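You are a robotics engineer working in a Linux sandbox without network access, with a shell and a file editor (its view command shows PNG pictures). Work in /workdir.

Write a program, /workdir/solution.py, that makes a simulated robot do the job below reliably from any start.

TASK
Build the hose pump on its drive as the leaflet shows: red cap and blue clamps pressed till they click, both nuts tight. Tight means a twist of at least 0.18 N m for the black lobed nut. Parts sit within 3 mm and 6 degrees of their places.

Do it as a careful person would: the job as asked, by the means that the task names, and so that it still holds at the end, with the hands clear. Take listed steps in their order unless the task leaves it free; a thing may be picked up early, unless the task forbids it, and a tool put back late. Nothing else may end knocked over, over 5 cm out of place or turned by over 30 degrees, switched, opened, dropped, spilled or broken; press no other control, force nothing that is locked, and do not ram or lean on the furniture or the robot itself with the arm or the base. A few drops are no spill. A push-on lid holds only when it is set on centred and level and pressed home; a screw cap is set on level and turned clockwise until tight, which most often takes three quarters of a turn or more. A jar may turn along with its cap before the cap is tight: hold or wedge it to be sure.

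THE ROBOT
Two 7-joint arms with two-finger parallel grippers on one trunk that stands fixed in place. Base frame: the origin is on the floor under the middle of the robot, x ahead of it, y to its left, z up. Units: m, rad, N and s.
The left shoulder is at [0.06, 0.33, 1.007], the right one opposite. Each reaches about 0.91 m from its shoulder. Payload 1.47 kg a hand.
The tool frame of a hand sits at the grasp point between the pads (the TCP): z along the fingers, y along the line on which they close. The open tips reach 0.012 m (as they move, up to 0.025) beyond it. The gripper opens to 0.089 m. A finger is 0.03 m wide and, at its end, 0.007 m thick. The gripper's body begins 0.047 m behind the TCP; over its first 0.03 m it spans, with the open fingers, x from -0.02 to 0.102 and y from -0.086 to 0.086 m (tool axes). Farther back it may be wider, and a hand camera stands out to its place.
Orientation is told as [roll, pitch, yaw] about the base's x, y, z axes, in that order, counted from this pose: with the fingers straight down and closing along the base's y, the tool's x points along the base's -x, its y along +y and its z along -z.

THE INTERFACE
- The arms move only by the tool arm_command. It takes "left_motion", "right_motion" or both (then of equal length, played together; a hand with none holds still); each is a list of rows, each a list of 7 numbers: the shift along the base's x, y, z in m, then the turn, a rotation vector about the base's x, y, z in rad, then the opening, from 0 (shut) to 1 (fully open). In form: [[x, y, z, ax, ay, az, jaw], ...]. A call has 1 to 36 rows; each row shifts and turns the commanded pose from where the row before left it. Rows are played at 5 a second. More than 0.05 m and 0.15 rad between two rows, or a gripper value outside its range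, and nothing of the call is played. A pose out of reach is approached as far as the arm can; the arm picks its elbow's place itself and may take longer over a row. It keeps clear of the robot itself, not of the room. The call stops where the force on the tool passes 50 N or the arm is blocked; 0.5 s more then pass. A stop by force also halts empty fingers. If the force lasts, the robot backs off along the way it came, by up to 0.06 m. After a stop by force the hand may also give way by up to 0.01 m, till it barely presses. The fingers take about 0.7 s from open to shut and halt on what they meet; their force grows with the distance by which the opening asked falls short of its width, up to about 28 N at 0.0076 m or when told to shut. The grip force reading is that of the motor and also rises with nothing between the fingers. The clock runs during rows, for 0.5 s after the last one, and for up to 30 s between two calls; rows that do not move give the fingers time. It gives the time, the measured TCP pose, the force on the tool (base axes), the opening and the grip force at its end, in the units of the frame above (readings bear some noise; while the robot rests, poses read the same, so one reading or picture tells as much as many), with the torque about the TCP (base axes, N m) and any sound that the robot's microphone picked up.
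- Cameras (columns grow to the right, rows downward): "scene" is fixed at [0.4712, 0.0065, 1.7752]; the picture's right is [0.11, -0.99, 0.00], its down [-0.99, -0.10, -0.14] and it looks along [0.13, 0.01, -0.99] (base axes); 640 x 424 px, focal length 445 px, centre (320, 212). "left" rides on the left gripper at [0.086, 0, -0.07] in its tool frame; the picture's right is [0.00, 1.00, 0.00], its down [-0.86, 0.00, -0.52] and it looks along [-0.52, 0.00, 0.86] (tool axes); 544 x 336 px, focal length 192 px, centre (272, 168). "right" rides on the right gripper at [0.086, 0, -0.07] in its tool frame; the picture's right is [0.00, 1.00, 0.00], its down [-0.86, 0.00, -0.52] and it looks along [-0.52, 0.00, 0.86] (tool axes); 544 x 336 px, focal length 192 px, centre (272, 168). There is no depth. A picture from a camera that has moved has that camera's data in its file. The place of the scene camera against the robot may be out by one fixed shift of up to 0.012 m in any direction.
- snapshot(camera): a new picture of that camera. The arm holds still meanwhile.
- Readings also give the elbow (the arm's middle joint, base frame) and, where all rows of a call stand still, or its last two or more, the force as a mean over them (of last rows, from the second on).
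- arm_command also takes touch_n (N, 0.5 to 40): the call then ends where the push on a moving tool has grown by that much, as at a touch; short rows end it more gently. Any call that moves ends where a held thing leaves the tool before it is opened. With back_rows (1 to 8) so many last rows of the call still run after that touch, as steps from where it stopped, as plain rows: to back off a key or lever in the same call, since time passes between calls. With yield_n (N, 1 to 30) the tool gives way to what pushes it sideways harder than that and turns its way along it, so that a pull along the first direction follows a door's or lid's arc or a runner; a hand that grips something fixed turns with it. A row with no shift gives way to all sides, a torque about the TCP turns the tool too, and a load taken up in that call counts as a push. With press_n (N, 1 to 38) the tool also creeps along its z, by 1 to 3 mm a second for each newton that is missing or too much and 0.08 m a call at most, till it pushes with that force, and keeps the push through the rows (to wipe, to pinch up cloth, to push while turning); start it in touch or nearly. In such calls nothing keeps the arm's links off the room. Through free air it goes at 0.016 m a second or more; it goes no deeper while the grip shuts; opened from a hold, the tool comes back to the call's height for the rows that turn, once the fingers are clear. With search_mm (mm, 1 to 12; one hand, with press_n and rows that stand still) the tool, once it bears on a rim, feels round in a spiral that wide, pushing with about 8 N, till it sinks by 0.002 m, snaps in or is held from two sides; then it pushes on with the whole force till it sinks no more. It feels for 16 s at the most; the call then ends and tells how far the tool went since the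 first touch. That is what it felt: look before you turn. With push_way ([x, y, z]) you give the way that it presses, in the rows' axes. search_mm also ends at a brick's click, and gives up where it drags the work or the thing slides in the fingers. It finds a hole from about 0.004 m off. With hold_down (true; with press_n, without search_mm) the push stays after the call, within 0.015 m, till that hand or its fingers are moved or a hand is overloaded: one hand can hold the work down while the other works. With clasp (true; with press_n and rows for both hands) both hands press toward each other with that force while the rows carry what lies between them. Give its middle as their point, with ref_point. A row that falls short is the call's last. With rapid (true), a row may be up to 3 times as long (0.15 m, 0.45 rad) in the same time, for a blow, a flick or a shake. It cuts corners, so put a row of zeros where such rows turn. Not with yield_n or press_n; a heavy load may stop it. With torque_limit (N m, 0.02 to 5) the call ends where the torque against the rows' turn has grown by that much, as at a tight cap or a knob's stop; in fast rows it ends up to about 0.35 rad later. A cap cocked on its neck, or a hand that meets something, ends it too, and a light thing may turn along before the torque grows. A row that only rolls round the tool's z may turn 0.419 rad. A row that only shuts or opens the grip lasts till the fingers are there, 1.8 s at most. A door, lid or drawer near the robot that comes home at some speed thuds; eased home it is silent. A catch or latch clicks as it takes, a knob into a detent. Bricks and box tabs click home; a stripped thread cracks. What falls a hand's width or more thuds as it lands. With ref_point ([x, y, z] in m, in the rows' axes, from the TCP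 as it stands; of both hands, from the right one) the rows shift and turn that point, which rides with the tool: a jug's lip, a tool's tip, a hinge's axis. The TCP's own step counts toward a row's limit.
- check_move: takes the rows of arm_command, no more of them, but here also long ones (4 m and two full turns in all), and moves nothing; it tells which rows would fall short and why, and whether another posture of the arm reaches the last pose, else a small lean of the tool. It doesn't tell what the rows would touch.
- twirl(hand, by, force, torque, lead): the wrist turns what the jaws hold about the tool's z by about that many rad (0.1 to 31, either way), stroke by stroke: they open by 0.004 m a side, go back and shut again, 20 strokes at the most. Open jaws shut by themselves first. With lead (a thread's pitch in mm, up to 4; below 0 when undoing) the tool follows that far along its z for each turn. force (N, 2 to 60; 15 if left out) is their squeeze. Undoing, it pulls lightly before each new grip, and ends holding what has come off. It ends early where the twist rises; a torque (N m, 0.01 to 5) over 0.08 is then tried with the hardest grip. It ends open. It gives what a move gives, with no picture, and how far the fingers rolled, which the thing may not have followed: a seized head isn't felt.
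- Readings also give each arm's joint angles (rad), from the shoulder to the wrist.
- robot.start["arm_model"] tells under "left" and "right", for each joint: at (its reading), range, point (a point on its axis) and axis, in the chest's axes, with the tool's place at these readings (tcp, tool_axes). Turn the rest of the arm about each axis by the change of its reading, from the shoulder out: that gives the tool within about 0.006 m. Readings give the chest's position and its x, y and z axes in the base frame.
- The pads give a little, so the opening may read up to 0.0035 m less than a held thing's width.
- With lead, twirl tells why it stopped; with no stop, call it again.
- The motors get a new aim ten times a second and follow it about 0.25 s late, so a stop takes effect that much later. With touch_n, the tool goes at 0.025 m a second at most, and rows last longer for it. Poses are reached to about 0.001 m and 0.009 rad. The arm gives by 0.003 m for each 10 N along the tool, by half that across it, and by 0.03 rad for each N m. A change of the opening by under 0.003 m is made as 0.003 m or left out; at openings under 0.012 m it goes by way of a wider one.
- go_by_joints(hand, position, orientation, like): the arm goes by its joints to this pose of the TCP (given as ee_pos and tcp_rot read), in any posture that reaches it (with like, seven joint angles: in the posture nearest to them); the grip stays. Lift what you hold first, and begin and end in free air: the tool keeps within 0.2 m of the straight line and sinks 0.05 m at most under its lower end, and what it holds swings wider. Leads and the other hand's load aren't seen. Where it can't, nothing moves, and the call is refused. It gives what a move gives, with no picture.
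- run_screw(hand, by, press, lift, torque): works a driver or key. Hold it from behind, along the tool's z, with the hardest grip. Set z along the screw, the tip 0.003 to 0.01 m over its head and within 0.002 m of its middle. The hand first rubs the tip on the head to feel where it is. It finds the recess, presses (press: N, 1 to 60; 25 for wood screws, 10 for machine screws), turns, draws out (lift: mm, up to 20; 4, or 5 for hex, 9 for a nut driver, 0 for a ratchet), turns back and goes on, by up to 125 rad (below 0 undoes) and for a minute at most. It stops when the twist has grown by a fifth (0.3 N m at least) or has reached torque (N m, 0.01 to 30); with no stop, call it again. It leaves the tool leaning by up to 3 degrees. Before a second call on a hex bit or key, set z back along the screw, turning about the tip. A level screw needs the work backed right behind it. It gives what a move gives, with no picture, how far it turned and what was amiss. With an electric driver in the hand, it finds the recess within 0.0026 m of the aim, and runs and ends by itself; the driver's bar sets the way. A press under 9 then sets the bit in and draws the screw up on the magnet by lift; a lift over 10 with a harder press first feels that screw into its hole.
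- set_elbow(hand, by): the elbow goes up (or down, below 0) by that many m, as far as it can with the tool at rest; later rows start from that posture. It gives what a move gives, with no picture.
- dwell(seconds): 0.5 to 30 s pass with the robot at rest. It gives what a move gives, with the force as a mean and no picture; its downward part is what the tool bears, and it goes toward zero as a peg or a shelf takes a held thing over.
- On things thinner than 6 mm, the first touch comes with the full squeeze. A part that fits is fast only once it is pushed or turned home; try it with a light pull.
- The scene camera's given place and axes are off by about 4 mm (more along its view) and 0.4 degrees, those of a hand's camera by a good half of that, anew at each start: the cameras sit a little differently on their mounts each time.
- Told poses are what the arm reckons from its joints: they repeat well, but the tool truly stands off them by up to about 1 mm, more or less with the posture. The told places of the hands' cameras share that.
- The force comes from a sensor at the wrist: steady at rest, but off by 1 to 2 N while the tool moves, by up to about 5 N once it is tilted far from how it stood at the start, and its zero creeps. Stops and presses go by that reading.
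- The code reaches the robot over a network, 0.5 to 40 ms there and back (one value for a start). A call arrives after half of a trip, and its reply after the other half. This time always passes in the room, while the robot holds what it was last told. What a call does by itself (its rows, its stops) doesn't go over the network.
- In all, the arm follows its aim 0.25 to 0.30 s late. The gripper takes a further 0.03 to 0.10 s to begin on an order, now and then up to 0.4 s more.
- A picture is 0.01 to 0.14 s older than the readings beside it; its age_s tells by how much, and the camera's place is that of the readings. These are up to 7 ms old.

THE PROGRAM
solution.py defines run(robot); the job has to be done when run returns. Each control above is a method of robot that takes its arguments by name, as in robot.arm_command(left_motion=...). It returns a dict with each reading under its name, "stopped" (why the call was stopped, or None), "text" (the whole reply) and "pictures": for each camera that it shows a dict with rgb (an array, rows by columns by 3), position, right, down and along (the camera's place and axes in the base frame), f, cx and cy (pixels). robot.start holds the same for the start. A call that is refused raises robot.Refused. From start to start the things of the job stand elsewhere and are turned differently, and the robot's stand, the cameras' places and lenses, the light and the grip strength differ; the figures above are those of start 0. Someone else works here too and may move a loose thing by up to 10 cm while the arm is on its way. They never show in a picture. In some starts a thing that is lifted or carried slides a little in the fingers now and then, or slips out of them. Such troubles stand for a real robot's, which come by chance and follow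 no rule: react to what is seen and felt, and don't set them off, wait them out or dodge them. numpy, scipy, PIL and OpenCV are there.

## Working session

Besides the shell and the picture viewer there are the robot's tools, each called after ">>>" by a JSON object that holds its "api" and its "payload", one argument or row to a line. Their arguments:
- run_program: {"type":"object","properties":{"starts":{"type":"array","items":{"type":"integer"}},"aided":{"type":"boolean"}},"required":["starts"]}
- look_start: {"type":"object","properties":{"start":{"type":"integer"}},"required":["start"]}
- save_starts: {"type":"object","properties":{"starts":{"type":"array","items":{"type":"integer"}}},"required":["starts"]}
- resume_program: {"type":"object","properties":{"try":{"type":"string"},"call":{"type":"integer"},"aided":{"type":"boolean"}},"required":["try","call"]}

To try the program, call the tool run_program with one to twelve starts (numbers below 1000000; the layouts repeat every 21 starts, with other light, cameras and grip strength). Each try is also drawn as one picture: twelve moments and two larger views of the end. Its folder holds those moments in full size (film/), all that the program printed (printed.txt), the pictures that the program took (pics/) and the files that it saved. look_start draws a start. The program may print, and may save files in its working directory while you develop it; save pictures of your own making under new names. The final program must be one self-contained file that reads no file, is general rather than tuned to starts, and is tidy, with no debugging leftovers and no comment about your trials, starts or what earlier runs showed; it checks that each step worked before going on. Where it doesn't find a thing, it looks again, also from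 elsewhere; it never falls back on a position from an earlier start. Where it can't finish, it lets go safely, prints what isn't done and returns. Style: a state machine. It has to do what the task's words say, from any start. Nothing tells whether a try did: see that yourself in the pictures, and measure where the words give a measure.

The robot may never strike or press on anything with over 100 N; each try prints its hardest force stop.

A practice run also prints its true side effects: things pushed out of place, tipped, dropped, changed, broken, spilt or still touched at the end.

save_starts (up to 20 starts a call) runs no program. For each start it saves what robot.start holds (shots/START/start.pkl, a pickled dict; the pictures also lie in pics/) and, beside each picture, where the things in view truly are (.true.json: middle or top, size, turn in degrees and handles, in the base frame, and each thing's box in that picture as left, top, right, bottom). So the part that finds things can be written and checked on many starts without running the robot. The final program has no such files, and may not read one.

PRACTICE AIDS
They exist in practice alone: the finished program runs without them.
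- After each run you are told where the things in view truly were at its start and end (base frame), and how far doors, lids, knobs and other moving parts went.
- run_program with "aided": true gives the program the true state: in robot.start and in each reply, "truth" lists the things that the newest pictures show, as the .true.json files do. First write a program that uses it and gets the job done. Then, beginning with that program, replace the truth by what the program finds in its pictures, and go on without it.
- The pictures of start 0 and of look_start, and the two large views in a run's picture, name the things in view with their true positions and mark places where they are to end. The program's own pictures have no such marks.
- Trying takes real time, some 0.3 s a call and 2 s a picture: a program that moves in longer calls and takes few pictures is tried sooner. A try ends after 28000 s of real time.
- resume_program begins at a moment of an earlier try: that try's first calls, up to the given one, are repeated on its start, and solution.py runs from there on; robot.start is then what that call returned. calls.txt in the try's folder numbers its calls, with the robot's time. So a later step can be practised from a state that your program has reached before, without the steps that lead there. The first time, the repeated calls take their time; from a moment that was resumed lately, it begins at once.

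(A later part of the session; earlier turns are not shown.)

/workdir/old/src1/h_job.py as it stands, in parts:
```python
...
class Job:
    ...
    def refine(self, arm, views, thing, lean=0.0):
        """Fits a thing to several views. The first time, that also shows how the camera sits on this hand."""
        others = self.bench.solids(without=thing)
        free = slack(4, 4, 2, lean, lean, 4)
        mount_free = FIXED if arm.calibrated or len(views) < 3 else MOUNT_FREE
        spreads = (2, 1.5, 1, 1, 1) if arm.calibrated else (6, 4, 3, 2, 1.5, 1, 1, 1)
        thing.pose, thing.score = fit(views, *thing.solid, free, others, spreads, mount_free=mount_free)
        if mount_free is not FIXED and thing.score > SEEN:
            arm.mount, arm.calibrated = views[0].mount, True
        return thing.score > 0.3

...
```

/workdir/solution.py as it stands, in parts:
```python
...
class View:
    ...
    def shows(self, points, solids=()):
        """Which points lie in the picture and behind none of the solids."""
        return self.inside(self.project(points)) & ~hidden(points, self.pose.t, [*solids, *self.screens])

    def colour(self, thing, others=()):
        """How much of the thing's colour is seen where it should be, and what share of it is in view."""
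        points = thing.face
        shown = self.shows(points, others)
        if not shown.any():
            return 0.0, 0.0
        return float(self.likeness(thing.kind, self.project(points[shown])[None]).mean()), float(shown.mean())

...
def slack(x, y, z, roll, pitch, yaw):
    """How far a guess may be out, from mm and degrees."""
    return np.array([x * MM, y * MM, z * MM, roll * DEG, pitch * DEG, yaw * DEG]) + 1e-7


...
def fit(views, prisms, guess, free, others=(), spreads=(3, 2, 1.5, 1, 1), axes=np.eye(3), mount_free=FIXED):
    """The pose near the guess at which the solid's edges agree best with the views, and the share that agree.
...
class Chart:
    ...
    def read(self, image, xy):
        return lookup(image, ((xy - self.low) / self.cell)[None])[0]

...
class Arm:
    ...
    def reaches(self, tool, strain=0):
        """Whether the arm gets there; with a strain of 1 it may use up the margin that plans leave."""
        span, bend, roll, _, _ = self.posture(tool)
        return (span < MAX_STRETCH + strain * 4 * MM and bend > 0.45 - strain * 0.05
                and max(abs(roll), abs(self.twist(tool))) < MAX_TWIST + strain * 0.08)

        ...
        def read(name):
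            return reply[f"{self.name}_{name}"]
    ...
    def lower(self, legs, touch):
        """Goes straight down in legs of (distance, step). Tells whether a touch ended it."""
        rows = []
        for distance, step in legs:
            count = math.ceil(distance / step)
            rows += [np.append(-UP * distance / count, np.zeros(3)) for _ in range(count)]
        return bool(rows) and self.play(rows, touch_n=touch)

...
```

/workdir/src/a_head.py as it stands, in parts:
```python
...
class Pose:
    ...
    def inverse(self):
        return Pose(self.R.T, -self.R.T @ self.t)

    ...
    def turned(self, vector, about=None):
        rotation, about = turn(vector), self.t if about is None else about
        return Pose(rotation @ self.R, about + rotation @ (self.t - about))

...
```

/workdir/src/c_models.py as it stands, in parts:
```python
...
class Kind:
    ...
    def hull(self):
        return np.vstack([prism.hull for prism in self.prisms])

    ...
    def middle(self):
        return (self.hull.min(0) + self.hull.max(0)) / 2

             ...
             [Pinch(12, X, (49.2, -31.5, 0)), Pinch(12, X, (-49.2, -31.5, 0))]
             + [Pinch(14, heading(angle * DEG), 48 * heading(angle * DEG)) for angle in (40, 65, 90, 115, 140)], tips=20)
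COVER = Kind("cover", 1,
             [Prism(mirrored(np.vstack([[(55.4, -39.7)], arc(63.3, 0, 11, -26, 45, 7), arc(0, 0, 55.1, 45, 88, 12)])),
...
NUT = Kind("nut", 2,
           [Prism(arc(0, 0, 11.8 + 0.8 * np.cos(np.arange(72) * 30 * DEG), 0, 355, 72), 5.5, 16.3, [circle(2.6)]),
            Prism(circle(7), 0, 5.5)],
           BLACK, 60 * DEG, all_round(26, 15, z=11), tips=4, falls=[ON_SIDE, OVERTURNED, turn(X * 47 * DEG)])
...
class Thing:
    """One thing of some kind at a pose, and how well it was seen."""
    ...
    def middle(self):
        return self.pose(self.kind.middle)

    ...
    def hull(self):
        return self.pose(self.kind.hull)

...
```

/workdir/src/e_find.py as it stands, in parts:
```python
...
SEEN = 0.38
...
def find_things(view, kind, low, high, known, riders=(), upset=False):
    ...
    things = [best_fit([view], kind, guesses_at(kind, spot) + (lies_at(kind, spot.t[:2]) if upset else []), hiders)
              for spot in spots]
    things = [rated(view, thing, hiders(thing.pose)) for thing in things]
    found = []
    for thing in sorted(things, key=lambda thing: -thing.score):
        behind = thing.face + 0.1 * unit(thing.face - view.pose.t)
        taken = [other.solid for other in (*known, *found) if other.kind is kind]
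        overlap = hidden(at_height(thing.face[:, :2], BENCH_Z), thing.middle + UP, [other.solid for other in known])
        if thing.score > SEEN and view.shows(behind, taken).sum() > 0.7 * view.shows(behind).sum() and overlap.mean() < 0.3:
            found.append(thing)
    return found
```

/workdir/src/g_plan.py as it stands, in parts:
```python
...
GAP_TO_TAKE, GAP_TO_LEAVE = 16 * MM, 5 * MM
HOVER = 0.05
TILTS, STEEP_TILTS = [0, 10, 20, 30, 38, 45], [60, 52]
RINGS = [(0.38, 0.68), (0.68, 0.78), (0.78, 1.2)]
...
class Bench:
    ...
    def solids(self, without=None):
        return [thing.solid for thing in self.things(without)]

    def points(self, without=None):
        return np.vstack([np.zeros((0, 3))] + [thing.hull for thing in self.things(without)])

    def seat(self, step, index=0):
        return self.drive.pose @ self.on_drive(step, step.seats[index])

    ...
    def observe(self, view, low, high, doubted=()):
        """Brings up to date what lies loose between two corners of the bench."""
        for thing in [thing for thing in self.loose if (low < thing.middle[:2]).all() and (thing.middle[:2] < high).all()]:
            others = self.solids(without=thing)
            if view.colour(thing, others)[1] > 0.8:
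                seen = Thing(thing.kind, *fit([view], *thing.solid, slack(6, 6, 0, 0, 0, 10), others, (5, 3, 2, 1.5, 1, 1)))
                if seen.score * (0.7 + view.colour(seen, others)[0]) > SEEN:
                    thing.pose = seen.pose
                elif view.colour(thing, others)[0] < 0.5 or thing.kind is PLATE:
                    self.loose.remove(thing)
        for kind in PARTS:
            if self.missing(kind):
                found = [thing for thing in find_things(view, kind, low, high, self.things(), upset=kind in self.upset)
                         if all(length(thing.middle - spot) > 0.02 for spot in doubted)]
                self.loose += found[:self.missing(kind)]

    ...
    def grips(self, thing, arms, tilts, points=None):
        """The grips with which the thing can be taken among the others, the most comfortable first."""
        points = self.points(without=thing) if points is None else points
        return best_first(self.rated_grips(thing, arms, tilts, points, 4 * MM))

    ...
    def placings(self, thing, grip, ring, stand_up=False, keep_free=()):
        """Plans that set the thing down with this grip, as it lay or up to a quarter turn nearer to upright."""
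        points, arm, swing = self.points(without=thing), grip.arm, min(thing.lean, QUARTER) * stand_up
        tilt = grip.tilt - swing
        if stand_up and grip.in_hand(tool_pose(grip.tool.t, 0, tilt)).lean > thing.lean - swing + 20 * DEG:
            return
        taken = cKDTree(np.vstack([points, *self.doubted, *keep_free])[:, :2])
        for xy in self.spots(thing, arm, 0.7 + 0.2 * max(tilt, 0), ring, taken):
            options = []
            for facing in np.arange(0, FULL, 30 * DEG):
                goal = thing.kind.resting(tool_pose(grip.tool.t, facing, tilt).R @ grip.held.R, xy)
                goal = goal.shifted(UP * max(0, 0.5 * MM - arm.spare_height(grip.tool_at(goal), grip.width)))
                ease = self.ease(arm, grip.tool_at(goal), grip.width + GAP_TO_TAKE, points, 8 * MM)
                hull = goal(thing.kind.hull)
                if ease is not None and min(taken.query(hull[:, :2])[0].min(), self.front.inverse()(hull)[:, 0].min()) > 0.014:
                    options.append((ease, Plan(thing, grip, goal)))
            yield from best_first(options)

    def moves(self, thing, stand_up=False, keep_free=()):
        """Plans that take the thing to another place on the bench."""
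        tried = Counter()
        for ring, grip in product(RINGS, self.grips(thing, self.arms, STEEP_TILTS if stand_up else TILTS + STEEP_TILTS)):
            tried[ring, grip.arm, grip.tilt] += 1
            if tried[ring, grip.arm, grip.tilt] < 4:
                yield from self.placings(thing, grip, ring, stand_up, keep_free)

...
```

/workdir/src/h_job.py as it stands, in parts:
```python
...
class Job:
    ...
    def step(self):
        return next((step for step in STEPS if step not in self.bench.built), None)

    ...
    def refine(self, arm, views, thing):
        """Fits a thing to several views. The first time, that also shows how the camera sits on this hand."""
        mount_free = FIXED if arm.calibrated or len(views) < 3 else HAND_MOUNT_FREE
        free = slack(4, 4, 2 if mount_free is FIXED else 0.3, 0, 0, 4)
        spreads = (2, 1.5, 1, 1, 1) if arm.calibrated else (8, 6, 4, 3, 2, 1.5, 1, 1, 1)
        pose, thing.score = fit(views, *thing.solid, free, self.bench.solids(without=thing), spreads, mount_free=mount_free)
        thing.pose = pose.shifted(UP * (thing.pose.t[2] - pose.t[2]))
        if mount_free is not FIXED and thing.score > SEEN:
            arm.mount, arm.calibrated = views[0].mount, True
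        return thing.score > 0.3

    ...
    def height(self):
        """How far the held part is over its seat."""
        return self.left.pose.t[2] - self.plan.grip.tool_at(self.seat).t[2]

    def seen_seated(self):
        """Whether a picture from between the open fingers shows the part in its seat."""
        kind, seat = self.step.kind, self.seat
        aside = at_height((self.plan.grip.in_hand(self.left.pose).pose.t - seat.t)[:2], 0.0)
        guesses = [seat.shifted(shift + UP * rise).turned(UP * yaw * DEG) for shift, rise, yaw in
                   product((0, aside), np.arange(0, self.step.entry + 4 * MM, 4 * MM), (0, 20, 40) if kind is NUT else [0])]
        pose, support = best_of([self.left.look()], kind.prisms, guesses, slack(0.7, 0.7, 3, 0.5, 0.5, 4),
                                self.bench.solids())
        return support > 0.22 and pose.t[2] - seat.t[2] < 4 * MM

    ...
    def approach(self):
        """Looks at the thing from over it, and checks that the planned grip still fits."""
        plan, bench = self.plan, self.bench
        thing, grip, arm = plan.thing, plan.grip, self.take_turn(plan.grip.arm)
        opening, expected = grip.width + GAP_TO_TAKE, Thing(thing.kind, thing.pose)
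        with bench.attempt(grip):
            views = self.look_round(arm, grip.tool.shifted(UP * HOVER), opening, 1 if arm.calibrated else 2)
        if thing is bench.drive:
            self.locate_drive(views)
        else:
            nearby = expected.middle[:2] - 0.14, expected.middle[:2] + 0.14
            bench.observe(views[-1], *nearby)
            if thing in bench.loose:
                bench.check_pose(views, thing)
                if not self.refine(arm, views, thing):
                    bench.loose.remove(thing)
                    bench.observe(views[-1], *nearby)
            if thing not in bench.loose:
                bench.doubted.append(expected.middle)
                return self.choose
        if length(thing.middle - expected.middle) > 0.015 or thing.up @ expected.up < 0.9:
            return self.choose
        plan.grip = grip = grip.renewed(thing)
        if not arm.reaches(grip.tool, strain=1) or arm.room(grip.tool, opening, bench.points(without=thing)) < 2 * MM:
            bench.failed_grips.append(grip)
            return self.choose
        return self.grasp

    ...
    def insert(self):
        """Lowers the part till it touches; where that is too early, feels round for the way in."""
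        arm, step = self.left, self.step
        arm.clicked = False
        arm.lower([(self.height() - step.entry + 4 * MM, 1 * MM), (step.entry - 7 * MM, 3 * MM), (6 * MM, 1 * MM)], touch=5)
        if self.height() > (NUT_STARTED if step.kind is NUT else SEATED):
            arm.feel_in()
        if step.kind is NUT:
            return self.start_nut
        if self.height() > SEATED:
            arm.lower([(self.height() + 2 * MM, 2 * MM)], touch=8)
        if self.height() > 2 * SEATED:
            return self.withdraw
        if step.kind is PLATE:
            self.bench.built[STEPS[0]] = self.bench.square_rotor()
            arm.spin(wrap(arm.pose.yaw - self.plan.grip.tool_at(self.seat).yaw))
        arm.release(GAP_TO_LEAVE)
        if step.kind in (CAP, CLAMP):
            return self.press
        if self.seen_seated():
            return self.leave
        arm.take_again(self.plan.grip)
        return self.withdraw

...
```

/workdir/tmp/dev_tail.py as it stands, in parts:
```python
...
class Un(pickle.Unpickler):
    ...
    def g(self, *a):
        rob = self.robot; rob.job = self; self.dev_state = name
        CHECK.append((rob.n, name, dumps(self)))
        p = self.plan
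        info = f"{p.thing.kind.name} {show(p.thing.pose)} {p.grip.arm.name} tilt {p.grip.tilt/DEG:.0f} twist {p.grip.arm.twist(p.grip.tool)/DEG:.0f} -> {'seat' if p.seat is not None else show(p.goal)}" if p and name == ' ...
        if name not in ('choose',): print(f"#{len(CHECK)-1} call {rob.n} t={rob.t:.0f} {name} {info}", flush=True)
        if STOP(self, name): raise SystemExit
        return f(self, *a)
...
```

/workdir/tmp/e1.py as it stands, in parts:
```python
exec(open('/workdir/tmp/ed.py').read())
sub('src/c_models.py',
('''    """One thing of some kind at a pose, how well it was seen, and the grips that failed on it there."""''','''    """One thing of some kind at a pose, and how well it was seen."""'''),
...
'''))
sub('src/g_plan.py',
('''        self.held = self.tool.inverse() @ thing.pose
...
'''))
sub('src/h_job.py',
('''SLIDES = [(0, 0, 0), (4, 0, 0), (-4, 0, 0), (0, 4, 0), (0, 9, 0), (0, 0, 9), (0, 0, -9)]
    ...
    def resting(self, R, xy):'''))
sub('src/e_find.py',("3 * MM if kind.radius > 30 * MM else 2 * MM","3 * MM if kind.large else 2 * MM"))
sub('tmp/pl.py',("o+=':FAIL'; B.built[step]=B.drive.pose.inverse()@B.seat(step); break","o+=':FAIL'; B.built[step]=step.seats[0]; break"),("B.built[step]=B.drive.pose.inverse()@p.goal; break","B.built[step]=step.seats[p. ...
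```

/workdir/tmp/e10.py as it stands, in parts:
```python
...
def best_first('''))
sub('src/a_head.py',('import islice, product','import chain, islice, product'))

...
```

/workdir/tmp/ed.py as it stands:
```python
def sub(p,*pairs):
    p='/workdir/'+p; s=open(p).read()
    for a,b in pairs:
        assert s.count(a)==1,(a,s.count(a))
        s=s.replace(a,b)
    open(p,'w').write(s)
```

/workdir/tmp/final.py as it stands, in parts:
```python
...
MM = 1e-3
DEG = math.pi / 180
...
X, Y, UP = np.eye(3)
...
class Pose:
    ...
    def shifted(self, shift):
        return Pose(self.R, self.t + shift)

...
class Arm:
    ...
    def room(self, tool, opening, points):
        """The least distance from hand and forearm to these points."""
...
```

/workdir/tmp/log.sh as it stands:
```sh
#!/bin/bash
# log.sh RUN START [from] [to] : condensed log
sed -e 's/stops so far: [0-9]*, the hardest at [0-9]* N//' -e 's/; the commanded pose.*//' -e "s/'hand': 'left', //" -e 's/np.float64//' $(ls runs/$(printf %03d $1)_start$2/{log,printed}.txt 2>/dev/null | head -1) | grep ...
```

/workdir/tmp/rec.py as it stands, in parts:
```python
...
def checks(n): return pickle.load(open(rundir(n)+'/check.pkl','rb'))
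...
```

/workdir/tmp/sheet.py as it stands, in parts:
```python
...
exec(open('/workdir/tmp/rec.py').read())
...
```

```bash
cd /workdir; tmp/log.sh 34 218 | grep -B7 -A22 "fingers met" | cut -c1-190; python tmp/sheet.py 34 218 128 150 approach grasp; grep -E '^ *13[0-6]' runs/034_start218/calls.txt | cut -c1-200
```

```text
#41 call 121 t=242 approach roller (554.0 233.5 740.0 y0.4) right tilt 45 twist -49 -> (500.0 190.0 740.0 y90.0)
   [125] 260s r set_elbow {'hand': 'right', 'by': 0.08624219222476248} p=[547.3 232.7 915.3] F=[ 0.8  0.  -0.1] Tz=0.01 w=36.1 
      refine (554.9 233.7 740.0 y-9.9) 0.81 TRUE[0.1 0.3 0.4] tilt 0
      mount [[-0.98  0.63 -4.83] [-0.05  0.04  0.07]]
#42 call 132 t=268 grasp 
   [134] 273s r set_elbow {'hand': 'right', 'by': 0.02870818946538667} p=[547.6 234.9 813.8] F=[ 0.8 -0.1  0.4] Tz=-0.01 w=36.1 
   [135] 274s r 11 {'touch_n': 6} p=[546.8 236.9 805.2] F=[-1.6 -0.1  0.9] Tz=0.07 w=36.1 TOUCH 6
Setback: the fingers met something at the roller.
#43 call 135 t=274 recover 
#44 call 136 t=277 survey 
#45 call 139 t=288 measure_drive 
#46 call 143 t=298 take_stock 
#47 call 143 t=298 search 
#49 call 143 t=298 approach roller (554.2 233.6 740.0 y-9.7) right tilt 38 twist -44 -> (500.0 190.0 740.0 y75.0)
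   [147] 318s r set_elbow {'hand': 'right', 'by': 0.07007525663445469} p=[548.5 233.  915.3] F=[0.7 0.1 0. ] Tz=-0.01 w=36.1 
      refine (554.9 234.0 740.0 y-7.1) 0.81 TRUE[ 0.1 -0.   0.4] tilt 0
#50 call 152 t=324 grasp 
   [154] 327s r set_elbow {'hand': 'right', 'by': 0.02946974815170722} p=[549.5 232.5 813.8] F=[ 1.   0.3 -0.2] Tz=0.00 w=36.1 
   [155] 330s r 10 {'touch_n': 6} p=[549.3 233.1 774.3] F=[0.4 0.3 0.2] Tz=0.00 w=36.1 
      noted [-1.37  0.1   0.76] [-0.03 -0.26 -1.07] elbow short 10 [-1.92 -1.    2.72  1.36 -0.42  0.42  1.28]
#51 call 157 t=331 set_down 
      HIGH PATH
      hold  [0. 0. 0.] [0. 0. 0.] TRUE[ 0.3 -0.3  0.2] tilt 0
   [162] 345s r 16 {'touch_n': 3} p=[499.8 185.  773.9] F=[1.  0.8 0.4] Tz=0.13 w=20.1 TOUCH 16
#53 call 164 t=348 approach roller (499.8 190.9 740.0 y75.0) left tilt 0 twist 3 -> seat
      refine (499.4 191.4 740.0 y-1.9) 0.82 TRUE[-0.4 -0.4  0.3] tilt 0
#54 call 170 t=366 grasp 
   [172] 373s l 11 {'touch_n': 6} p=[499.3 191.8 770.1] F=[ 0.3 -0.1  0.4] Tz=0.01 w=35.3 
      noted [-0.3  -0.13 -0.63] [-0.17  0.16 -0.05] elbow short 4 
#55 call 174 t=374 align 
4
130 266.2 s snapshot
131 268.2 s arm_command
132 268.2 s snapshot
133 271.5 s arm_command
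134 272.8 s set_elbow
135 274.5 s arm_command
136 276.9 s arm_command
```

View /workdir/tmp/v1.png

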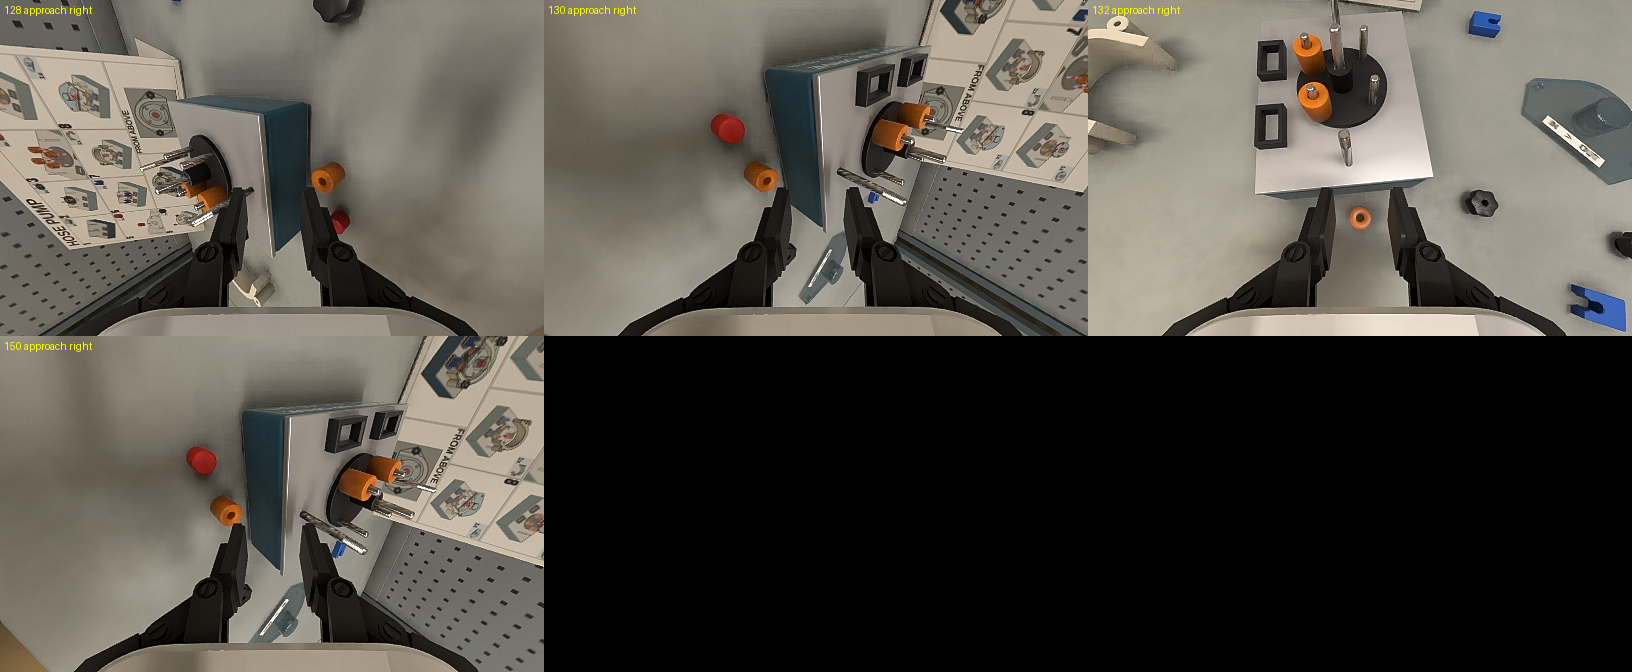

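```bash
cd /workdir; python tmp/build.py --final; cat > tmp/tidy.py <<'E'
import ast,re,collections
src=open('/workdir/solution.py').read(); T=ast.parse(src)
for i,l in enumerate(src.split('\n'),1):
    if len(l)>120: print('long',i,len(l),l.strip()[:70])
    if l!=l.rstrip(): print('trailing',i)
used=collections.Counter(n.id for n in ast.walk(T) if isinstance(n,ast.Name) and isinstance(n.ctx,ast.Load))
attr=collections.Counter(n.attr for n in ast.walk(T) if isinstance(n,ast.Attribute) and isinstance(n.ctx,ast.Load))
for n in ast.walk(T):
    if isinstance(n,(ast.FunctionDef,ast.ClassDef)) and not n.name.startswith('__') and not used[n.name] and not attr[n.name]: print('unused def',n.name)
    if isinstance(n,(ast.Import,ast.ImportFrom)):
        for a in n.names:
            if not used[a.asname or a.name]: print('unused import',a.name)
    if isinstance(n,ast.Attribute) and isinstance(n.ctx,ast.Store) and not attr[n.attr]: print('unused attr',n.attr)
    if isinstance(n,ast.FunctionDef):
        loads={m.id for m in ast.walk(n) if isinstance(m,ast.Name) and isinstance(m.ctx,ast.Load)}
        for m in ast.walk(n):
            if isinstance(m,ast.Name) and isinstance(m.ctx,ast.Store) and m.id not in loads and m.id!='_': print('unused local',n.name,m.id)
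        for a in n.args.args:
            if a.arg not in loads and a.arg!='self': print('unused arg',n.name,a.arg)
for n in T.body:
    if isinstance(n,ast.Assign):
        for m in ast.walk(n):
            if isinstance(m,ast.Name) and isinstance(m.ctx,ast.Store) and not used[m.id]: print('unused global',m.id)
E
python tmp/tidy.py; head -12 solution.py
```

```text
1730 lines
long 282 121 + [Pinch(14, heading(angle * DEG), 48 * heading(angle * DEG)) for angl
long 635 124 if thing.score > SEEN and view.shows(behind, taken).sum() > 0.7 * view
long 1103 123 for thing in [thing for thing in self.loose if (low < thing.middle[:2]
long 1106 124 seen = Thing(thing.kind, *fit([view], *thing.solid, slack(6, 6, 0, 0, 
long 1205 127 if ease is not None and min(taken.query(hull[:, :2])[0].min(), self.fr
long 1212 121 for ring, grip in product(RINGS, self.grips(thing, self.arms, STEEP_TI
long 1365 124 pose, thing.score = fit(views, *thing.solid, free, self.bench.solids(w
long 1415 124 product((0, aside), np.arange(0, self.step.entry + 4 * MM, 4 * MM), (0
long 1597 124 arm.lower([(self.height() - step.entry + 4 * MM, 1 * MM), (step.entry 
import math
from collections import Counter
from contextlib import contextmanager, suppress
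from functools import cached_property, lru_cache
from itertools import chain, islice, product

import cv2
import numpy as np
from scipy.spatial import cKDTree
from scipy.spatial.transform import Rotation

MM = 1e-3
```

```bash
cd /workdir; cat > tmp/t35.py <<'E'
exec(open('/workdir/tmp/rec.py').read())
for s in (202,203,213,214,215,216,217,218,219,220,221,222):
  out=[]
  for i,(n,name,b) in enumerate(checks((34,s))):
    if name!='grasp': continue
    job=loads(b); B=job.bench; p=job.plan; g=p.grip; pts=B.points(without=p.thing)
    r=[g.arm.room(g.tool.shifted(UP*h),g.width+GAP_TO_TAKE,pts)*1000 for h in np.arange(0,HOVER,5*MM)]
    if min(r)<6: out.append(f"#{i} {p.thing.kind.name} t{g.tilt/DEG:.0f} {r[0]:.1f}/{min(r):.1f}")
  print(s,out)
E
python tmp/t35.py
```

```text
202 []
203 []
213 []
214 []
215 []
216 ['#60 cap t0 5.1/5.1']
217 []
218 ['#42 roller t45 4.1/0.0', '#50 roller t38 5.7/2.6']
219 []
220 []
221 []
222 []
```

```bash
cd /workdir; cat > tmp/q.py <<'E'
exec(open('/workdir/tmp/ed.py').read())
s=open('src/a_head.py').read()
if not s.startswith('"""'):
    open('src/a_head.py','w').write('''"""Builds the hose pump on its drive, in the leaflet's order.

The parts are found by fitting their shapes to the cameras' pictures. The left arm builds them in; what it cannot
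take as it lies is first moved or stood up on the bench. Job, at the end of the file, is the state machine.
"""
'''+s)
sub('src/h_job.py',
('''        if not arm.reaches(grip.tool, strain=1) or arm.room(grip.tool, opening, bench.points(without=thing)) < 2 * MM:
''','''        points = bench.points(without=thing)
        room = min(arm.room(grip.tool.shifted(UP * rise), opening, points) for rise in np.arange(0, HOVER, 5 * MM))
        if room < 2 * MM or not arm.reaches(grip.tool, strain=1):
'''),
('''        pose, thing.score = fit(views, *thing.solid, free, self.bench.solids(without=thing), spreads, mount_free=mount_free)
''','''        others = self.bench.solids(without=thing)
        pose, thing.score = fit(views, *thing.solid, free, others, spreads, mount_free=mount_free)
'''),
('''        guesses = [seat.shifted(shift + UP * rise).turned(UP * yaw * DEG) for shift, rise, yaw in
                   product((0, aside), np.arange(0, self.step.entry + 4 * MM, 4 * MM), (0, 20, 40) if kind is NUT else [0])]
''','''        rises, yaws = np.arange(0, self.step.entry + 4 * MM, 4 * MM), (0, 20, 40) if kind is NUT else [0]
        guesses = [seat.shifted(shift + UP * rise).turned(UP * yaw * DEG)
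                   for shift, rise, yaw in product((0, aside), rises, yaws)]
'''),
('''        arm.lower([(self.height() - step.entry + 4 * MM, 1 * MM), (step.entry - 7 * MM, 3 * MM), (6 * MM, 1 * MM)], touch=5)
''','''        legs = [(self.height() - step.entry + 4 * MM, 1 * MM), (step.entry - 7 * MM, 3 * MM), (6 * MM, 1 * MM)]
        arm.lower(legs, touch=5)
'''))
sub('src/c_models.py',
('''(0, 0))]
''' if False else '''for angle in (40, 65, 90, 115, 140)], tips=20)''','''for angle in (40, 65, 90, 115, 140)],
             tips=20)'''))
sub('src/e_find.py',
('''        if thing.score > SEEN and view.shows(behind, taken).sum() > 0.7 * view.shows(behind).sum() and overlap.mean() < 0.3:
''','''        distinct = view.shows(behind, taken).sum() > 0.7 * view.shows(behind).sum() and overlap.mean() < 0.3
        if thing.score > SEEN and distinct:
'''))
sub('src/g_plan.py',
('''        for thing in [thing for thing in self.loose if (low < thing.middle[:2]).all() and (thing.middle[:2] < high).all()]:
            others = self.solids(without=thing)
            if view.colour(thing, others)[1] > 0.8:
                seen = Thing(thing.kind, *fit([view], *thing.solid, slack(6, 6, 0, 0, 0, 10), others, (5, 3, 2, 1.5, 1, 1)))
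''','''        free = slack(6, 6, 0, 0, 0, 10)
        for thing in list(self.loose):
            others, xy = self.solids(without=thing), thing.middle[:2]
            if (low < xy).all() and (xy < high).all() and view.colour(thing, others)[1] > 0.8:
                seen = Thing(thing.kind, *fit([view], *thing.solid, free, others, (5, 3, 2, 1.5, 1, 1)))
'''),
('''                if ease is not None and min(taken.query(hull[:, :2])[0].min(), self.front.inverse()(hull)[:, 0].min()) > 0.014:
''','''                gap = min(taken.query(hull[:, :2])[0].min(), self.front.inverse()(hull)[:, 0].min())
                if ease is not None and gap > 0.014:
'''),
('''        tried = Counter()
        for ring, grip in product(RINGS, self.grips(thing, self.arms, STEEP_TILTS if stand_up else TILTS + STEEP_TILTS)):
''','''        tried, tilts = Counter(), STEEP_TILTS if stand_up else TILTS + STEEP_TILTS
        for ring, grip in product(RINGS, self.grips(thing, self.arms, tilts)):
'''))
E
python tmp/q.py; python tmp/build.py --final; python tmp/tidy.py; timeout 400 python tmp/mc.py j 0 20; cp solution.py tmp/final_035.py; rm -rf old/src7; cp -r src old/src7; grep -n "print(" solution.py
```

```text
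1744 lines
j bad 0 of 20
1322:                print(f"Setback: {setback}.")
1734:        print("Not done:", ", ".join(step.kind.name for step in STEPS if step not in self.bench.built))
```

>>> {"api": "run_program", "payload": {
  "starts": [223,224,225,226,227,228,229,230,231,232,233,234]
}}

```text
start 223: the program ran to its end; ended at 1441 s after 594 calls; force stops 0; side effects: none; picture: runs/035_start223/film.png
truly, at the start (base frame, m): pump drive middle [0.834, 0.061, 0.796], turned -9.0 degrees; cream pump track middle [0.766, 0.33, 0.758], turned -27.0 degrees; black pump rotor middle [0.597, 0.293, 0.756], turned 53.0 degrees; orange roller middle [0.741, 0.172, 0.75], turned -93.0 degrees; orange roller middle [0.672, 0.12, 0.75], turned 110.0 degrees; orange roller middle [0.645, -0.207, 0.75], turned -162.0 degrees; orange roller middle [0.735, -0.343, 0.75], turned 114.0 degrees; silver rotor plate middle [0.664, 0.478, 0.749], turned 93.0 degrees; clear pump cover middle [0.84, -0.147, 0.754], turned -142.0 degrees; blue tube clamp middle [0.671, -0.029, 0.746], turned -66.0 degrees; black lobed nut middle [0.672, -0.327, 0.748], turned 151.0 degrees; blue tube clamp middle [0.605, 0.147, 0.746], turned -171.0 degrees; black lobed nut middle [0.729, -0.27, 0.748], turned 175.0 degrees; red rotor cap middle [0.654, -0.08, 0.747], turned 129.0 degrees
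truly, at the end (base frame, m): pump drive middle [0.647, 0.14, 0.796], turned -7.0 degrees; cream pump track middle [0.649, 0.151, 0.816], turned -7.0 degrees; black pump rotor middle [0.648, 0.144, 0.816], turned 84.0 degrees; orange roller middle [0.666, 0.122, 0.815], turned -71.0 degrees; silver rotor plate middle [0.648, 0.144, 0.834], turned 85.0 degrees; clear pump cover middle [0.649, 0.151, 0.848], turned -7.0 degrees; blue tube clamp middle [0.611, 0.092, 0.815], turned 173.0 degrees; black lobed nut middle [0.711, 0.137, 0.848], turned 113.0 degrees; blue tube clamp middle [0.671, 0.085, 0.815], turned 173.0 degrees; black lobed nut middle [0.585, 0.152, 0.848], turned -90.0 degrees
Setback: the left arm was stopped: out of reach.

start 224: the program ran to its end; ended at 1094 s after 426 calls; force stops 0; side effects: none; picture: runs/035_start224/film.png
truly, at the start (base frame, m): pump drive middle [0.682, 0.3, 0.796], turned 113.0 degrees; cream pump track middle [0.89, 0.378, 0.758], turned 106.0 degrees; black pump rotor middle [0.75, 0.456, 0.756], turned -176.0 degrees; orange roller middle [0.641, -0.08, 0.75], turned -11.0 degrees; orange roller middle [0.668, 0.104, 0.75], turned -163.0 degrees; orange roller middle [0.554, 0.296, 0.75], turned -124.0 degrees; orange roller middle [0.732, -0.111, 0.75], turned 49.0 degrees; silver rotor plate middle [0.646, 0.481, 0.749], turned 92.0 degrees; clear pump cover middle [0.827, -0.022, 0.754], turned 174.0 degrees; blue tube clamp middle [0.674, 0.05, 0.746], turned -25.0 degrees; black lobed nut middle [0.674, -0.013, 0.748], turned 142.0 degrees; blue tube clamp middle [0.625, -0.131, 0.746], turned 69.0 degrees; black lobed nut middle [0.557, 0.182, 0.748], turned -2.0 degrees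; red rotor cap middle [0.603, 0.172, 0.747], turned -84.0 degrees
truly, at the end (base frame, m): pump drive middle [0.681, 0.3, 0.796], turned 114.0 degrees; cream pump track middle [0.671, 0.296, 0.816], turned 113.0 degrees; black pump rotor middle [0.678, 0.298, 0.816], turned -156.0 degrees; clear pump cover middle [0.671, 0.296, 0.848], turned 114.0 degrees; blue tube clamp middle [0.717, 0.349, 0.815], turned 114.0 degrees; black lobed nut middle [0.703, 0.241, 0.848], turned 130.0 degrees; blue tube clamp middle [0.741, 0.294, 0.815], turned 113.0 degrees; black lobed nut middle [0.653, 0.356, 0.848], turned 15.0 degrees

start 225: the program ran to its end; ended at 1132 s after 438 calls; force stops 0; side effects: none; picture: runs/035_start225/film.png
truly, at the start (base frame, m): pump drive middle [0.701, 0.22, 0.796], turned -90.0 degrees; cream pump track middle [0.785, 0.445, 0.758], turned 4.0 degrees; black pump rotor middle [0.562, 0.332, 0.756], turned -1.0 degrees; orange roller middle [0.812, 0.225, 0.75], turned 175.0 degrees; orange roller middle [0.631, -0.191, 0.75], turned -156.0 degrees; orange roller middle [0.532, -0.095, 0.75], turned 2.0 degrees; orange roller middle [0.564, 0.218, 0.75], turned -23.0 degrees; silver rotor plate middle [0.635, 0.51, 0.749], turned 75.0 degrees; clear pump cover middle [0.776, -0.009, 0.754], turned 151.0 degrees; blue tube clamp middle [0.557, 0.061, 0.746], turned 152.0 degrees; black lobed nut middle [0.526, -0.044, 0.748], turned -176.0 degrees; blue tube clamp middle [0.585, -0.07, 0.746], turned 142.0 degrees; black lobed nut middle [0.7, 0.105, 0.748], turned 43.0 degrees; red rotor cap middle [0.527, 0.176, 0.747], turned -87.0 degrees
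truly, at the end (base frame, m): pump drive middle [0.701, 0.22, 0.796], turned -90.0 degrees; cream pump track middle [0.713, 0.22, 0.816], turned -90.0 degrees; clear pump cover middle [0.713, 0.22, 0.848], turned -90.0 degrees; blue tube clamp middle [0.649, 0.25, 0.815], turned -90.0 degrees; black lobed nut middle [0.705, 0.157, 0.848], turned -169.0 degrees; blue tube clamp middle [0.649, 0.19, 0.815], turned 90.0 degrees; black lobed nut middle [0.705, 0.283, 0.848], turned -66.0 degrees

start 226: the program ran to its end; ended at 1478 s after 595 calls; force stops 0; side effects: none; picture: runs/035_start226/film.png
truly, at the start (base frame, m): pump drive middle [0.714, 0.028, 0.796], turned -5.0 degrees; cream pump track middle [0.701, 0.22, 0.758], turned 157.0 degrees; black pump rotor middle [0.477, 0.265, 0.756], turned -120.0 degrees; orange roller middle [0.577, 0.191, 0.75], turned 120.0 degrees; orange roller middle [0.57, 0.128, 0.75], turned -10.0 degrees; orange roller middle [0.541, 0.011, 0.75], turned 52.0 degrees; orange roller middle [0.591, -0.346, 0.75], turned 89.0 degrees; silver rotor plate middle [0.534, 0.42, 0.749], turned -135.0 degrees; clear pump cover middle [0.79, -0.129, 0.754], turned 161.0 degrees; blue tube clamp middle [0.637, -0.244, 0.746], turned -88.0 degrees; black lobed nut middle [0.485, 0.073, 0.748], turned 51.0 degrees; blue tube clamp middle [0.673, -0.349, 0.746], turned 62.0 degrees; black lobed nut middle [0.727, -0.246, 0.748], turned -68.0 degrees; red rotor cap middle [0.491, -0.305, 0.747], turned -27.0 degrees
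truly, at the end (base frame, m): pump drive middle [0.618, 0.04, 0.796], turned -4.0 degrees; cream pump track middle [0.618, 0.051, 0.816], turned -4.0 degrees; black pump rotor middle [0.618, 0.044, 0.816], turned -96.0 degrees; orange roller middle [0.636, 0.021, 0.815], turned -14.0 degrees; silver rotor plate middle [0.618, 0.044, 0.834], turned 174.0 degrees; clear pump cover middle [0.618, 0.051, 0.848], turned -4.0 degrees; blue tube clamp middle [0.644, -0.014, 0.815], turned 177.0 degrees; black lobed nut middle [0.555, 0.048, 0.848], turned -1.0 degrees; blue tube clamp middle [0.584, -0.01, 0.815], turned -4.0 degrees; black lobed nut middle [0.681, 0.04, 0.848], turned -165.0 degrees
Setback: the fingers missed the rotor.
Setback: the part slipped out of the fingers.
Setback: no way is found to fetch the nut.

start 227: the program ran to its end; ended at 1112 s after 433 calls; force stops 0; side effects: none; picture: runs/035_start227/film.png
truly, at the start (base frame, m): pump drive middle [0.687, 0.193, 0.796], turned 165.0 degrees; cream pump track middle [0.781, 0.417, 0.758], turned -127.0 degrees; black pump rotor middle [0.49, 0.236, 0.756], turned -151.0 degrees; orange roller middle [0.637, 0.008, 0.75], turned 143.0 degrees; orange roller middle [0.561, 0.153, 0.75], turned 95.0 degrees; orange roller middle [0.453, -0.085, 0.75], turned 66.0 degrees; orange roller middle [0.489, -0.217, 0.75], turned 12.0 degrees; silver rotor plate middle [0.588, 0.464, 0.749], turned 120.0 degrees; clear pump cover middle [0.775, -0.181, 0.754], turned 94.0 degrees; blue tube clamp middle [0.655, -0.087, 0.746], turned 84.0 degrees; black lobed nut middle [0.461, 0.073, 0.748], turned 178.0 degrees; blue tube clamp middle [0.614, 0.069, 0.746], turned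 -34.0 degrees; black lobed nut middle [0.582, -0.176, 0.748], turned -111.0 degrees; red rotor cap middle [0.806, 0.073, 0.747], turned 78.0 degrees
truly, at the end (base frame, m): pump drive middle [0.666, 0.224, 0.796], turned 163.0 degrees; cream pump track middle [0.662, 0.214, 0.816], turned 163.0 degrees; black pump rotor middle [0.665, 0.22, 0.816], turned 73.0 degrees; clear pump cover middle [0.662, 0.213, 0.848], turned 162.0 degrees; blue tube clamp middle [0.71, 0.265, 0.815], turned -18.0 degrees; black lobed nut middle [0.604, 0.239, 0.848], turned -105.0 degrees; blue tube clamp middle [0.653, 0.283, 0.815], turned 163.0 degrees; black lobed nut middle [0.725, 0.202, 0.848], turned -31.0 degrees

start 228: the program ran to its end; ended at 1285 s after 511 calls; force stops 0; side effects: none; picture: runs/035_start228/film.png
truly, at the start (base frame, m): pump drive middle [0.663, 0.098, 0.796], turned 176.0 degrees; cream pump track middle [0.74, 0.381, 0.758], turned 145.0 degrees; black pump rotor middle [0.566, 0.235, 0.756], turned -122.0 degrees; orange roller middle [0.699, -0.227, 0.75], turned 158.0 degrees; orange roller middle [0.618, -0.035, 0.75], turned 113.0 degrees; orange roller middle [0.583, -0.119, 0.75], turned -138.0 degrees; orange roller middle [0.577, -0.196, 0.75], turned 135.0 degrees; silver rotor plate middle [0.572, 0.392, 0.749], turned 39.0 degrees; clear pump cover middle [0.802, -0.084, 0.754], turned -75.0 degrees; blue tube clamp middle [0.526, 0.022, 0.746], turned 107.0 degrees; black lobed nut middle [0.529, -0.094, 0.748], turned -151.0 degrees; blue tube clamp middle [0.636, -0.156, 0.746], turned 104.0 degrees; black lobed nut middle [0.669, -0.339, 0.748], turned -29.0 degrees; red rotor cap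 middle [0.818, 0.079, 0.747], turned -19.0 degrees
truly, at the end (base frame, m): pump drive middle [0.634, 0.119, 0.796], turned 175.0 degrees; cream pump track middle [0.634, 0.107, 0.816], turned 175.0 degrees; black pump rotor middle [0.634, 0.114, 0.816], turned 174.0 degrees; clear pump cover middle [0.634, 0.107, 0.848], turned 175.0 degrees; blue tube clamp middle [0.609, 0.173, 0.815], turned -5.0 degrees; black lobed nut middle [0.571, 0.12, 0.848], turned 148.0 degrees; blue tube clamp middle [0.668, 0.168, 0.815], turned -5.0 degrees; black lobed nut middle [0.697, 0.109, 0.848], turned 78.0 degrees
Setback: the part slipped out of the fingers.

start 229: the program ran to its end; ended at 1272 s after 487 calls; force stops 0; side effects: none; picture: runs/035_start229/film.png
truly, at the start (base frame, m): pump drive middle [0.72, 0.187, 0.796], turned 9.0 degrees; cream pump track middle [0.747, 0.374, 0.758], turned -133.0 degrees; black pump rotor middle [0.499, 0.162, 0.756], turned -139.0 degrees; orange roller middle [0.572, 0.272, 0.75], turned 18.0 degrees; orange roller middle [0.659, -0.232, 0.75], turned -80.0 degrees; orange roller middle [0.489, -0.059, 0.75], turned 27.0 degrees; orange roller middle [0.46, 0.062, 0.75], turned 71.0 degrees; silver rotor plate middle [0.598, 0.431, 0.749], turned 86.0 degrees; clear pump cover middle [0.713, -0.066, 0.754], turned -97.0 degrees; blue tube clamp middle [0.524, 0.027, 0.746], turned 123.0 degrees; black lobed nut middle [0.584, -0.192, 0.748], turned 156.0 degrees; blue tube clamp middle [0.557, -0.029, 0.746], turned 115.0 degrees; black lobed nut middle [0.657, 0.069, 0.748], turned -133.0 degrees; red rotor cap middle [0.795, 0.003, 0.747], turned 118.0 degrees
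truly, at the end (base frame, m): pump drive middle [0.657, 0.194, 0.796], turned 11.0 degrees; cream pump track middle [0.655, 0.206, 0.816], turned 11.0 degrees; black pump rotor middle [0.656, 0.199, 0.816], turned -171.0 degrees; orange roller middle [0.68, 0.181, 0.815], turned -60.0 degrees; silver rotor plate middle [0.656, 0.198, 0.834], turned 98.0 degrees; clear pump cover middle [0.656, 0.206, 0.848], turned 11.0 degrees; blue tube clamp middle [0.697, 0.149, 0.815], turned -169.0 degrees; black lobed nut middle [0.595, 0.186, 0.848], turned 62.0 degrees; blue tube clamp middle [0.638, 0.138, 0.815], turned -169.0 degrees; black lobed nut middle [0.718, 0.21, 0.848], turned -166.0 degrees

start 230: the program ran to its end; ended at 1181 s after 464 calls; force stops 0; side effects: none; picture: runs/035_start230/film.png
truly, at the start (base frame, m): pump drive middle [0.693, 0.065, 0.796], turned -21.0 degrees; cream pump track middle [0.713, 0.287, 0.758], turned 132.0 degrees; black pump rotor middle [0.525, 0.317, 0.756], turned 114.0 degrees; orange roller middle [0.465, -0.151, 0.75], turned 142.0 degrees; orange roller middle [0.526, 0.18, 0.75], turned 42.0 degrees; orange roller middle [0.494, -0.059, 0.75], turned -114.0 degrees; orange roller middle [0.569, -0.102, 0.75], turned -26.0 degrees; silver rotor plate middle [0.7, 0.486, 0.749], turned -13.0 degrees; clear pump cover middle [0.647, -0.196, 0.754], turned 164.0 degrees; blue tube clamp middle [0.638, -0.086, 0.746], turned -39.0 degrees; black lobed nut middle [0.557, 0.001, 0.748], turned -16.0 degrees; blue tube clamp middle [0.469, -0.201, 0.746], turned 96.0 degrees; black lobed nut middle [0.473, -0.289, 0.748], turned 122.0 degrees; red rotor cap middle [0.582, -0.375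, 0.747], turned 84.0 degrees
truly, at the end (base frame, m): pump drive middle [0.631, 0.091, 0.796], turned -19.0 degrees; cream pump track middle [0.635, 0.101, 0.816], turned -20.0 degrees; black pump rotor middle [0.632, 0.095, 0.816], turned 159.0 degrees; orange roller middle [0.644, 0.068, 0.815], turned 140.0 degrees; orange roller middle [0.606, 0.083, 0.815], turned -35.0 degrees; silver rotor plate middle [0.632, 0.095, 0.834], turned 158.0 degrees; clear pump cover middle [0.635, 0.101, 0.848], turned -20.0 degrees; blue tube clamp middle [0.642, 0.032, 0.815], turned 161.0 degrees; black lobed nut middle [0.691, 0.074, 0.848], turned -31.0 degrees; blue tube clamp middle [0.585, 0.052, 0.815], turned 161.0 degrees; black lobed nut middle [0.573, 0.116, 0.848], turned -146.0 degrees
Setback: the part slipped out of the fingers.

start 231: the program ran to its end; ended at 1216 s after 472 calls; force stops 0; side effects: none; picture: runs/035_start231/film.png
truly, at the start (base frame, m): pump drive middle [0.697, 0.117, 0.796], turned -92.0 degrees; cream pump track middle [0.718, 0.319, 0.758], turned 80.0 degrees; black pump rotor middle [0.557, 0.184, 0.756], turned -24.0 degrees; orange roller middle [0.712, -0.026, 0.75], turned -21.0 degrees; orange roller middle [0.575, -0.103, 0.75], turned 171.0 degrees; orange roller middle [0.553, -0.339, 0.75], turned 89.0 degrees; orange roller middle [0.539, -0.017, 0.75], turned 14.0 degrees; silver rotor plate middle [0.566, 0.321, 0.749], turned -64.0 degrees; clear pump cover middle [0.822, -0.11, 0.754], turned 78.0 degrees; blue tube clamp middle [0.696, -0.239, 0.746], turned 123.0 degrees; black lobed nut middle [0.546, -0.198, 0.748], turned -66.0 degrees; blue tube clamp middle [0.564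, 0.041, 0.746], turned 18.0 degrees; black lobed nut middle [0.569, 0.102, 0.748], turned 102.0 degrees; red rotor cap middle [0.621, -0.004, 0.747], turned -52.0 degrees
truly, at the end (base frame, m): pump drive middle [0.676, 0.129, 0.796], turned -92.0 degrees; cream pump track middle [0.687, 0.129, 0.816], turned -92.0 degrees; orange roller middle [0.66, 0.149, 0.815], turned 67.0 degrees; clear pump cover middle [0.688, 0.129, 0.848], turned -92.0 degrees; blue tube clamp middle [0.625, 0.161, 0.815], turned 88.0 degrees; black lobed nut middle [0.681, 0.192, 0.848], turned -52.0 degrees; blue tube clamp middle [0.623, 0.101, 0.815], turned -91.0 degrees; black lobed nut middle [0.678, 0.066, 0.848], turned -112.0 degrees

start 232: the program ran to its end; ended at 1373 s after 544 calls; force stops 0; side effects: none; picture: runs/035_start232/film.png
truly, at the start (base frame, m): pump drive middle [0.658, 0.078, 0.796], turned -175.0 degrees; cream pump track middle [0.776, 0.299, 0.758], turned -89.0 degrees; black pump rotor middle [0.67, 0.261, 0.756], turned -1.0 degrees; orange roller middle [0.669, -0.055, 0.75], turned -55.0 degrees; orange roller middle [0.581, -0.311, 0.75], turned -151.0 degrees; orange roller middle [0.775, -0.199, 0.75], turned -82.0 degrees; orange roller middle [0.775, 0.068, 0.75], turned -148.0 degrees; silver rotor plate middle [0.759, 0.451, 0.749], turned -142.0 degrees; clear pump cover middle [0.847, -0.084, 0.754], turned -166.0 degrees; blue tube clamp middle [0.741, -0.315, 0.746], turned 127.0 degrees; black lobed nut middle [0.574, -0.238, 0.748], turned -21.0 degrees; blue tube clamp middle [0.726, -0.178, 0.746], turned 146.0 degrees; black lobed nut middle [0.668, -0.154, 0.748], turned 169.0 degrees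; red rotor cap middle [0.737, -0.252, 0.747], turned 132.0 degrees
truly, at the end (base frame, m): pump drive middle [0.627, 0.102, 0.796], turned -175.0 degrees; cream pump track middle [0.628, 0.09, 0.816], turned -176.0 degrees; clear pump cover middle [0.628, 0.091, 0.848], turned -175.0 degrees; blue tube clamp middle [0.653, 0.156, 0.815], turned 4.0 degrees; black lobed nut middle [0.565, 0.093, 0.848], turned -51.0 degrees; blue tube clamp middle [0.593, 0.151, 0.815], turned -175.0 degrees; black lobed nut middle [0.69, 0.103, 0.848], turned 150.0 degrees

start 233: the program ran to its end; ended at 1186 s after 529 calls; force stops 0; side effects: none; picture: runs/035_start233/film.png
truly, at the start (base frame, m): pump drive middle [0.697, 0.123, 0.796], turned 91.0 degrees; cream pump track middle [0.695, 0.363, 0.758], turned -179.0 degrees; black pump rotor middle [0.568, 0.487, 0.756], turned 13.0 degrees; orange roller middle [0.557, -0.056, 0.75], turned 61.0 degrees; orange roller middle [0.529, 0.156, 0.75], turned 150.0 degrees; orange roller middle [0.544, 0.091, 0.75], turned -93.0 degrees; orange roller middle [0.618, -0.03, 0.75], turned -164.0 degrees; silver rotor plate middle [0.534, 0.378, 0.749], turned 119.0 degrees; clear pump cover middle [0.868, -0.131, 0.754], turned -50.0 degrees; blue tube clamp middle [0.456, 0.066, 0.746], turned 22.0 degrees; black lobed nut middle [0.6, -0.203, 0.748], turned 59.0 degrees; blue tube clamp middle [0.5, -0.132, 0.746], turned -45.0 degrees; black lobed nut middle [0.478, -0.226, 0.748], turned 135.0 degrees; red rotor cap middle [0.585, 0.067, 0.747], turned 49.0 degrees
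truly, at the end (base frame, m): pump drive middle [0.65, 0.189, 0.796], turned 89.0 degrees; cream pump track middle [0.695, 0.363, 0.758], turned -179.0 degrees; black pump rotor middle [0.646, 0.189, 0.816], turned 2.0 degrees; orange roller middle [0.626, 0.168, 0.815], turned 153.0 degrees; orange roller middle [0.625, 0.208, 0.815], turned 38.0 degrees; orange roller middle [0.667, 0.169, 0.815], turned -139.0 degrees; silver rotor plate middle [0.646, 0.189, 0.834], turned 92.0 degrees; clear pump cover middle [0.868, -0.131, 0.754], turned -50.0 degrees; blue tube clamp middle [0.49, 0.076, 0.757], turned 29.0 degrees; black lobed nut middle [0.6, -0.203, 0.748], turned 59.0 degrees; blue tube clamp middle [0.5, -0.132, 0.746], turned -45.0 degrees; black lobed nut middle [0.478, -0.226, 0.748], turned 135.0 degrees; red rotor cap middle [0.646, 0.189, 0.85], turned 116.0 degrees
Not done: clamp, clamp, track, cover, nut, nut

start 234: the program ran to its end; ended at 1394 s after 551 calls; force stops 0; side effects: none; picture: runs/035_start234/film.png
truly, at the start (base frame, m): pump drive middle [0.595, 0.235, 0.796], turned -174.0 degrees; cream pump track middle [0.713, 0.519, 0.758], turned -82.0 degrees; black pump rotor middle [0.813, 0.121, 0.756], turned -40.0 degrees; orange roller middle [0.533, -0.25, 0.75], turned 105.0 degrees; orange roller middle [0.728, 0.314, 0.75], turned -29.0 degrees; orange roller middle [0.719, 0.006, 0.75], turned -35.0 degrees; orange roller middle [0.772, 0.277, 0.75], turned 146.0 degrees; silver rotor plate middle [0.546, 0.478, 0.749], turned -43.0 degrees; clear pump cover middle [0.78, -0.17, 0.754], turned -99.0 degrees; blue tube clamp middle [0.643, -0.11, 0.746], turned -108.0 degrees;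 black lobed nut middle [0.539, -0.002, 0.748], turned -136.0 degrees; blue tube clamp middle [0.615, 0.037, 0.746], turned -18.0 degrees; black lobed nut middle [0.608, -0.187, 0.748], turned -174.0 degrees; red rotor cap middle [0.716, 0.096, 0.747], turned 35.0 degrees
truly, at the end (base frame, m): pump drive middle [0.595, 0.235, 0.796], turned -174.0 degrees; cream pump track middle [0.595, 0.224, 0.816], turned -174.0 degrees; black pump rotor middle [0.595, 0.231, 0.816], turned 96.0 degrees; clear pump cover middle [0.596, 0.224, 0.848], turned -174.0 degrees; blue tube clamp middle [0.619, 0.29, 0.815], turned 6.0 degrees; black lobed nut middle [0.532, 0.225, 0.848], turned 158.0 degrees; blue tube clamp middle [0.56, 0.284, 0.815], turned 6.0 degrees; black lobed nut middle [0.658, 0.237, 0.848], turned -12.0 degrees
Setback: the part slipped out of the fingers.
Setback: the part slipped out of the fingers.
Setback: the part slipped out of the fingers.
```

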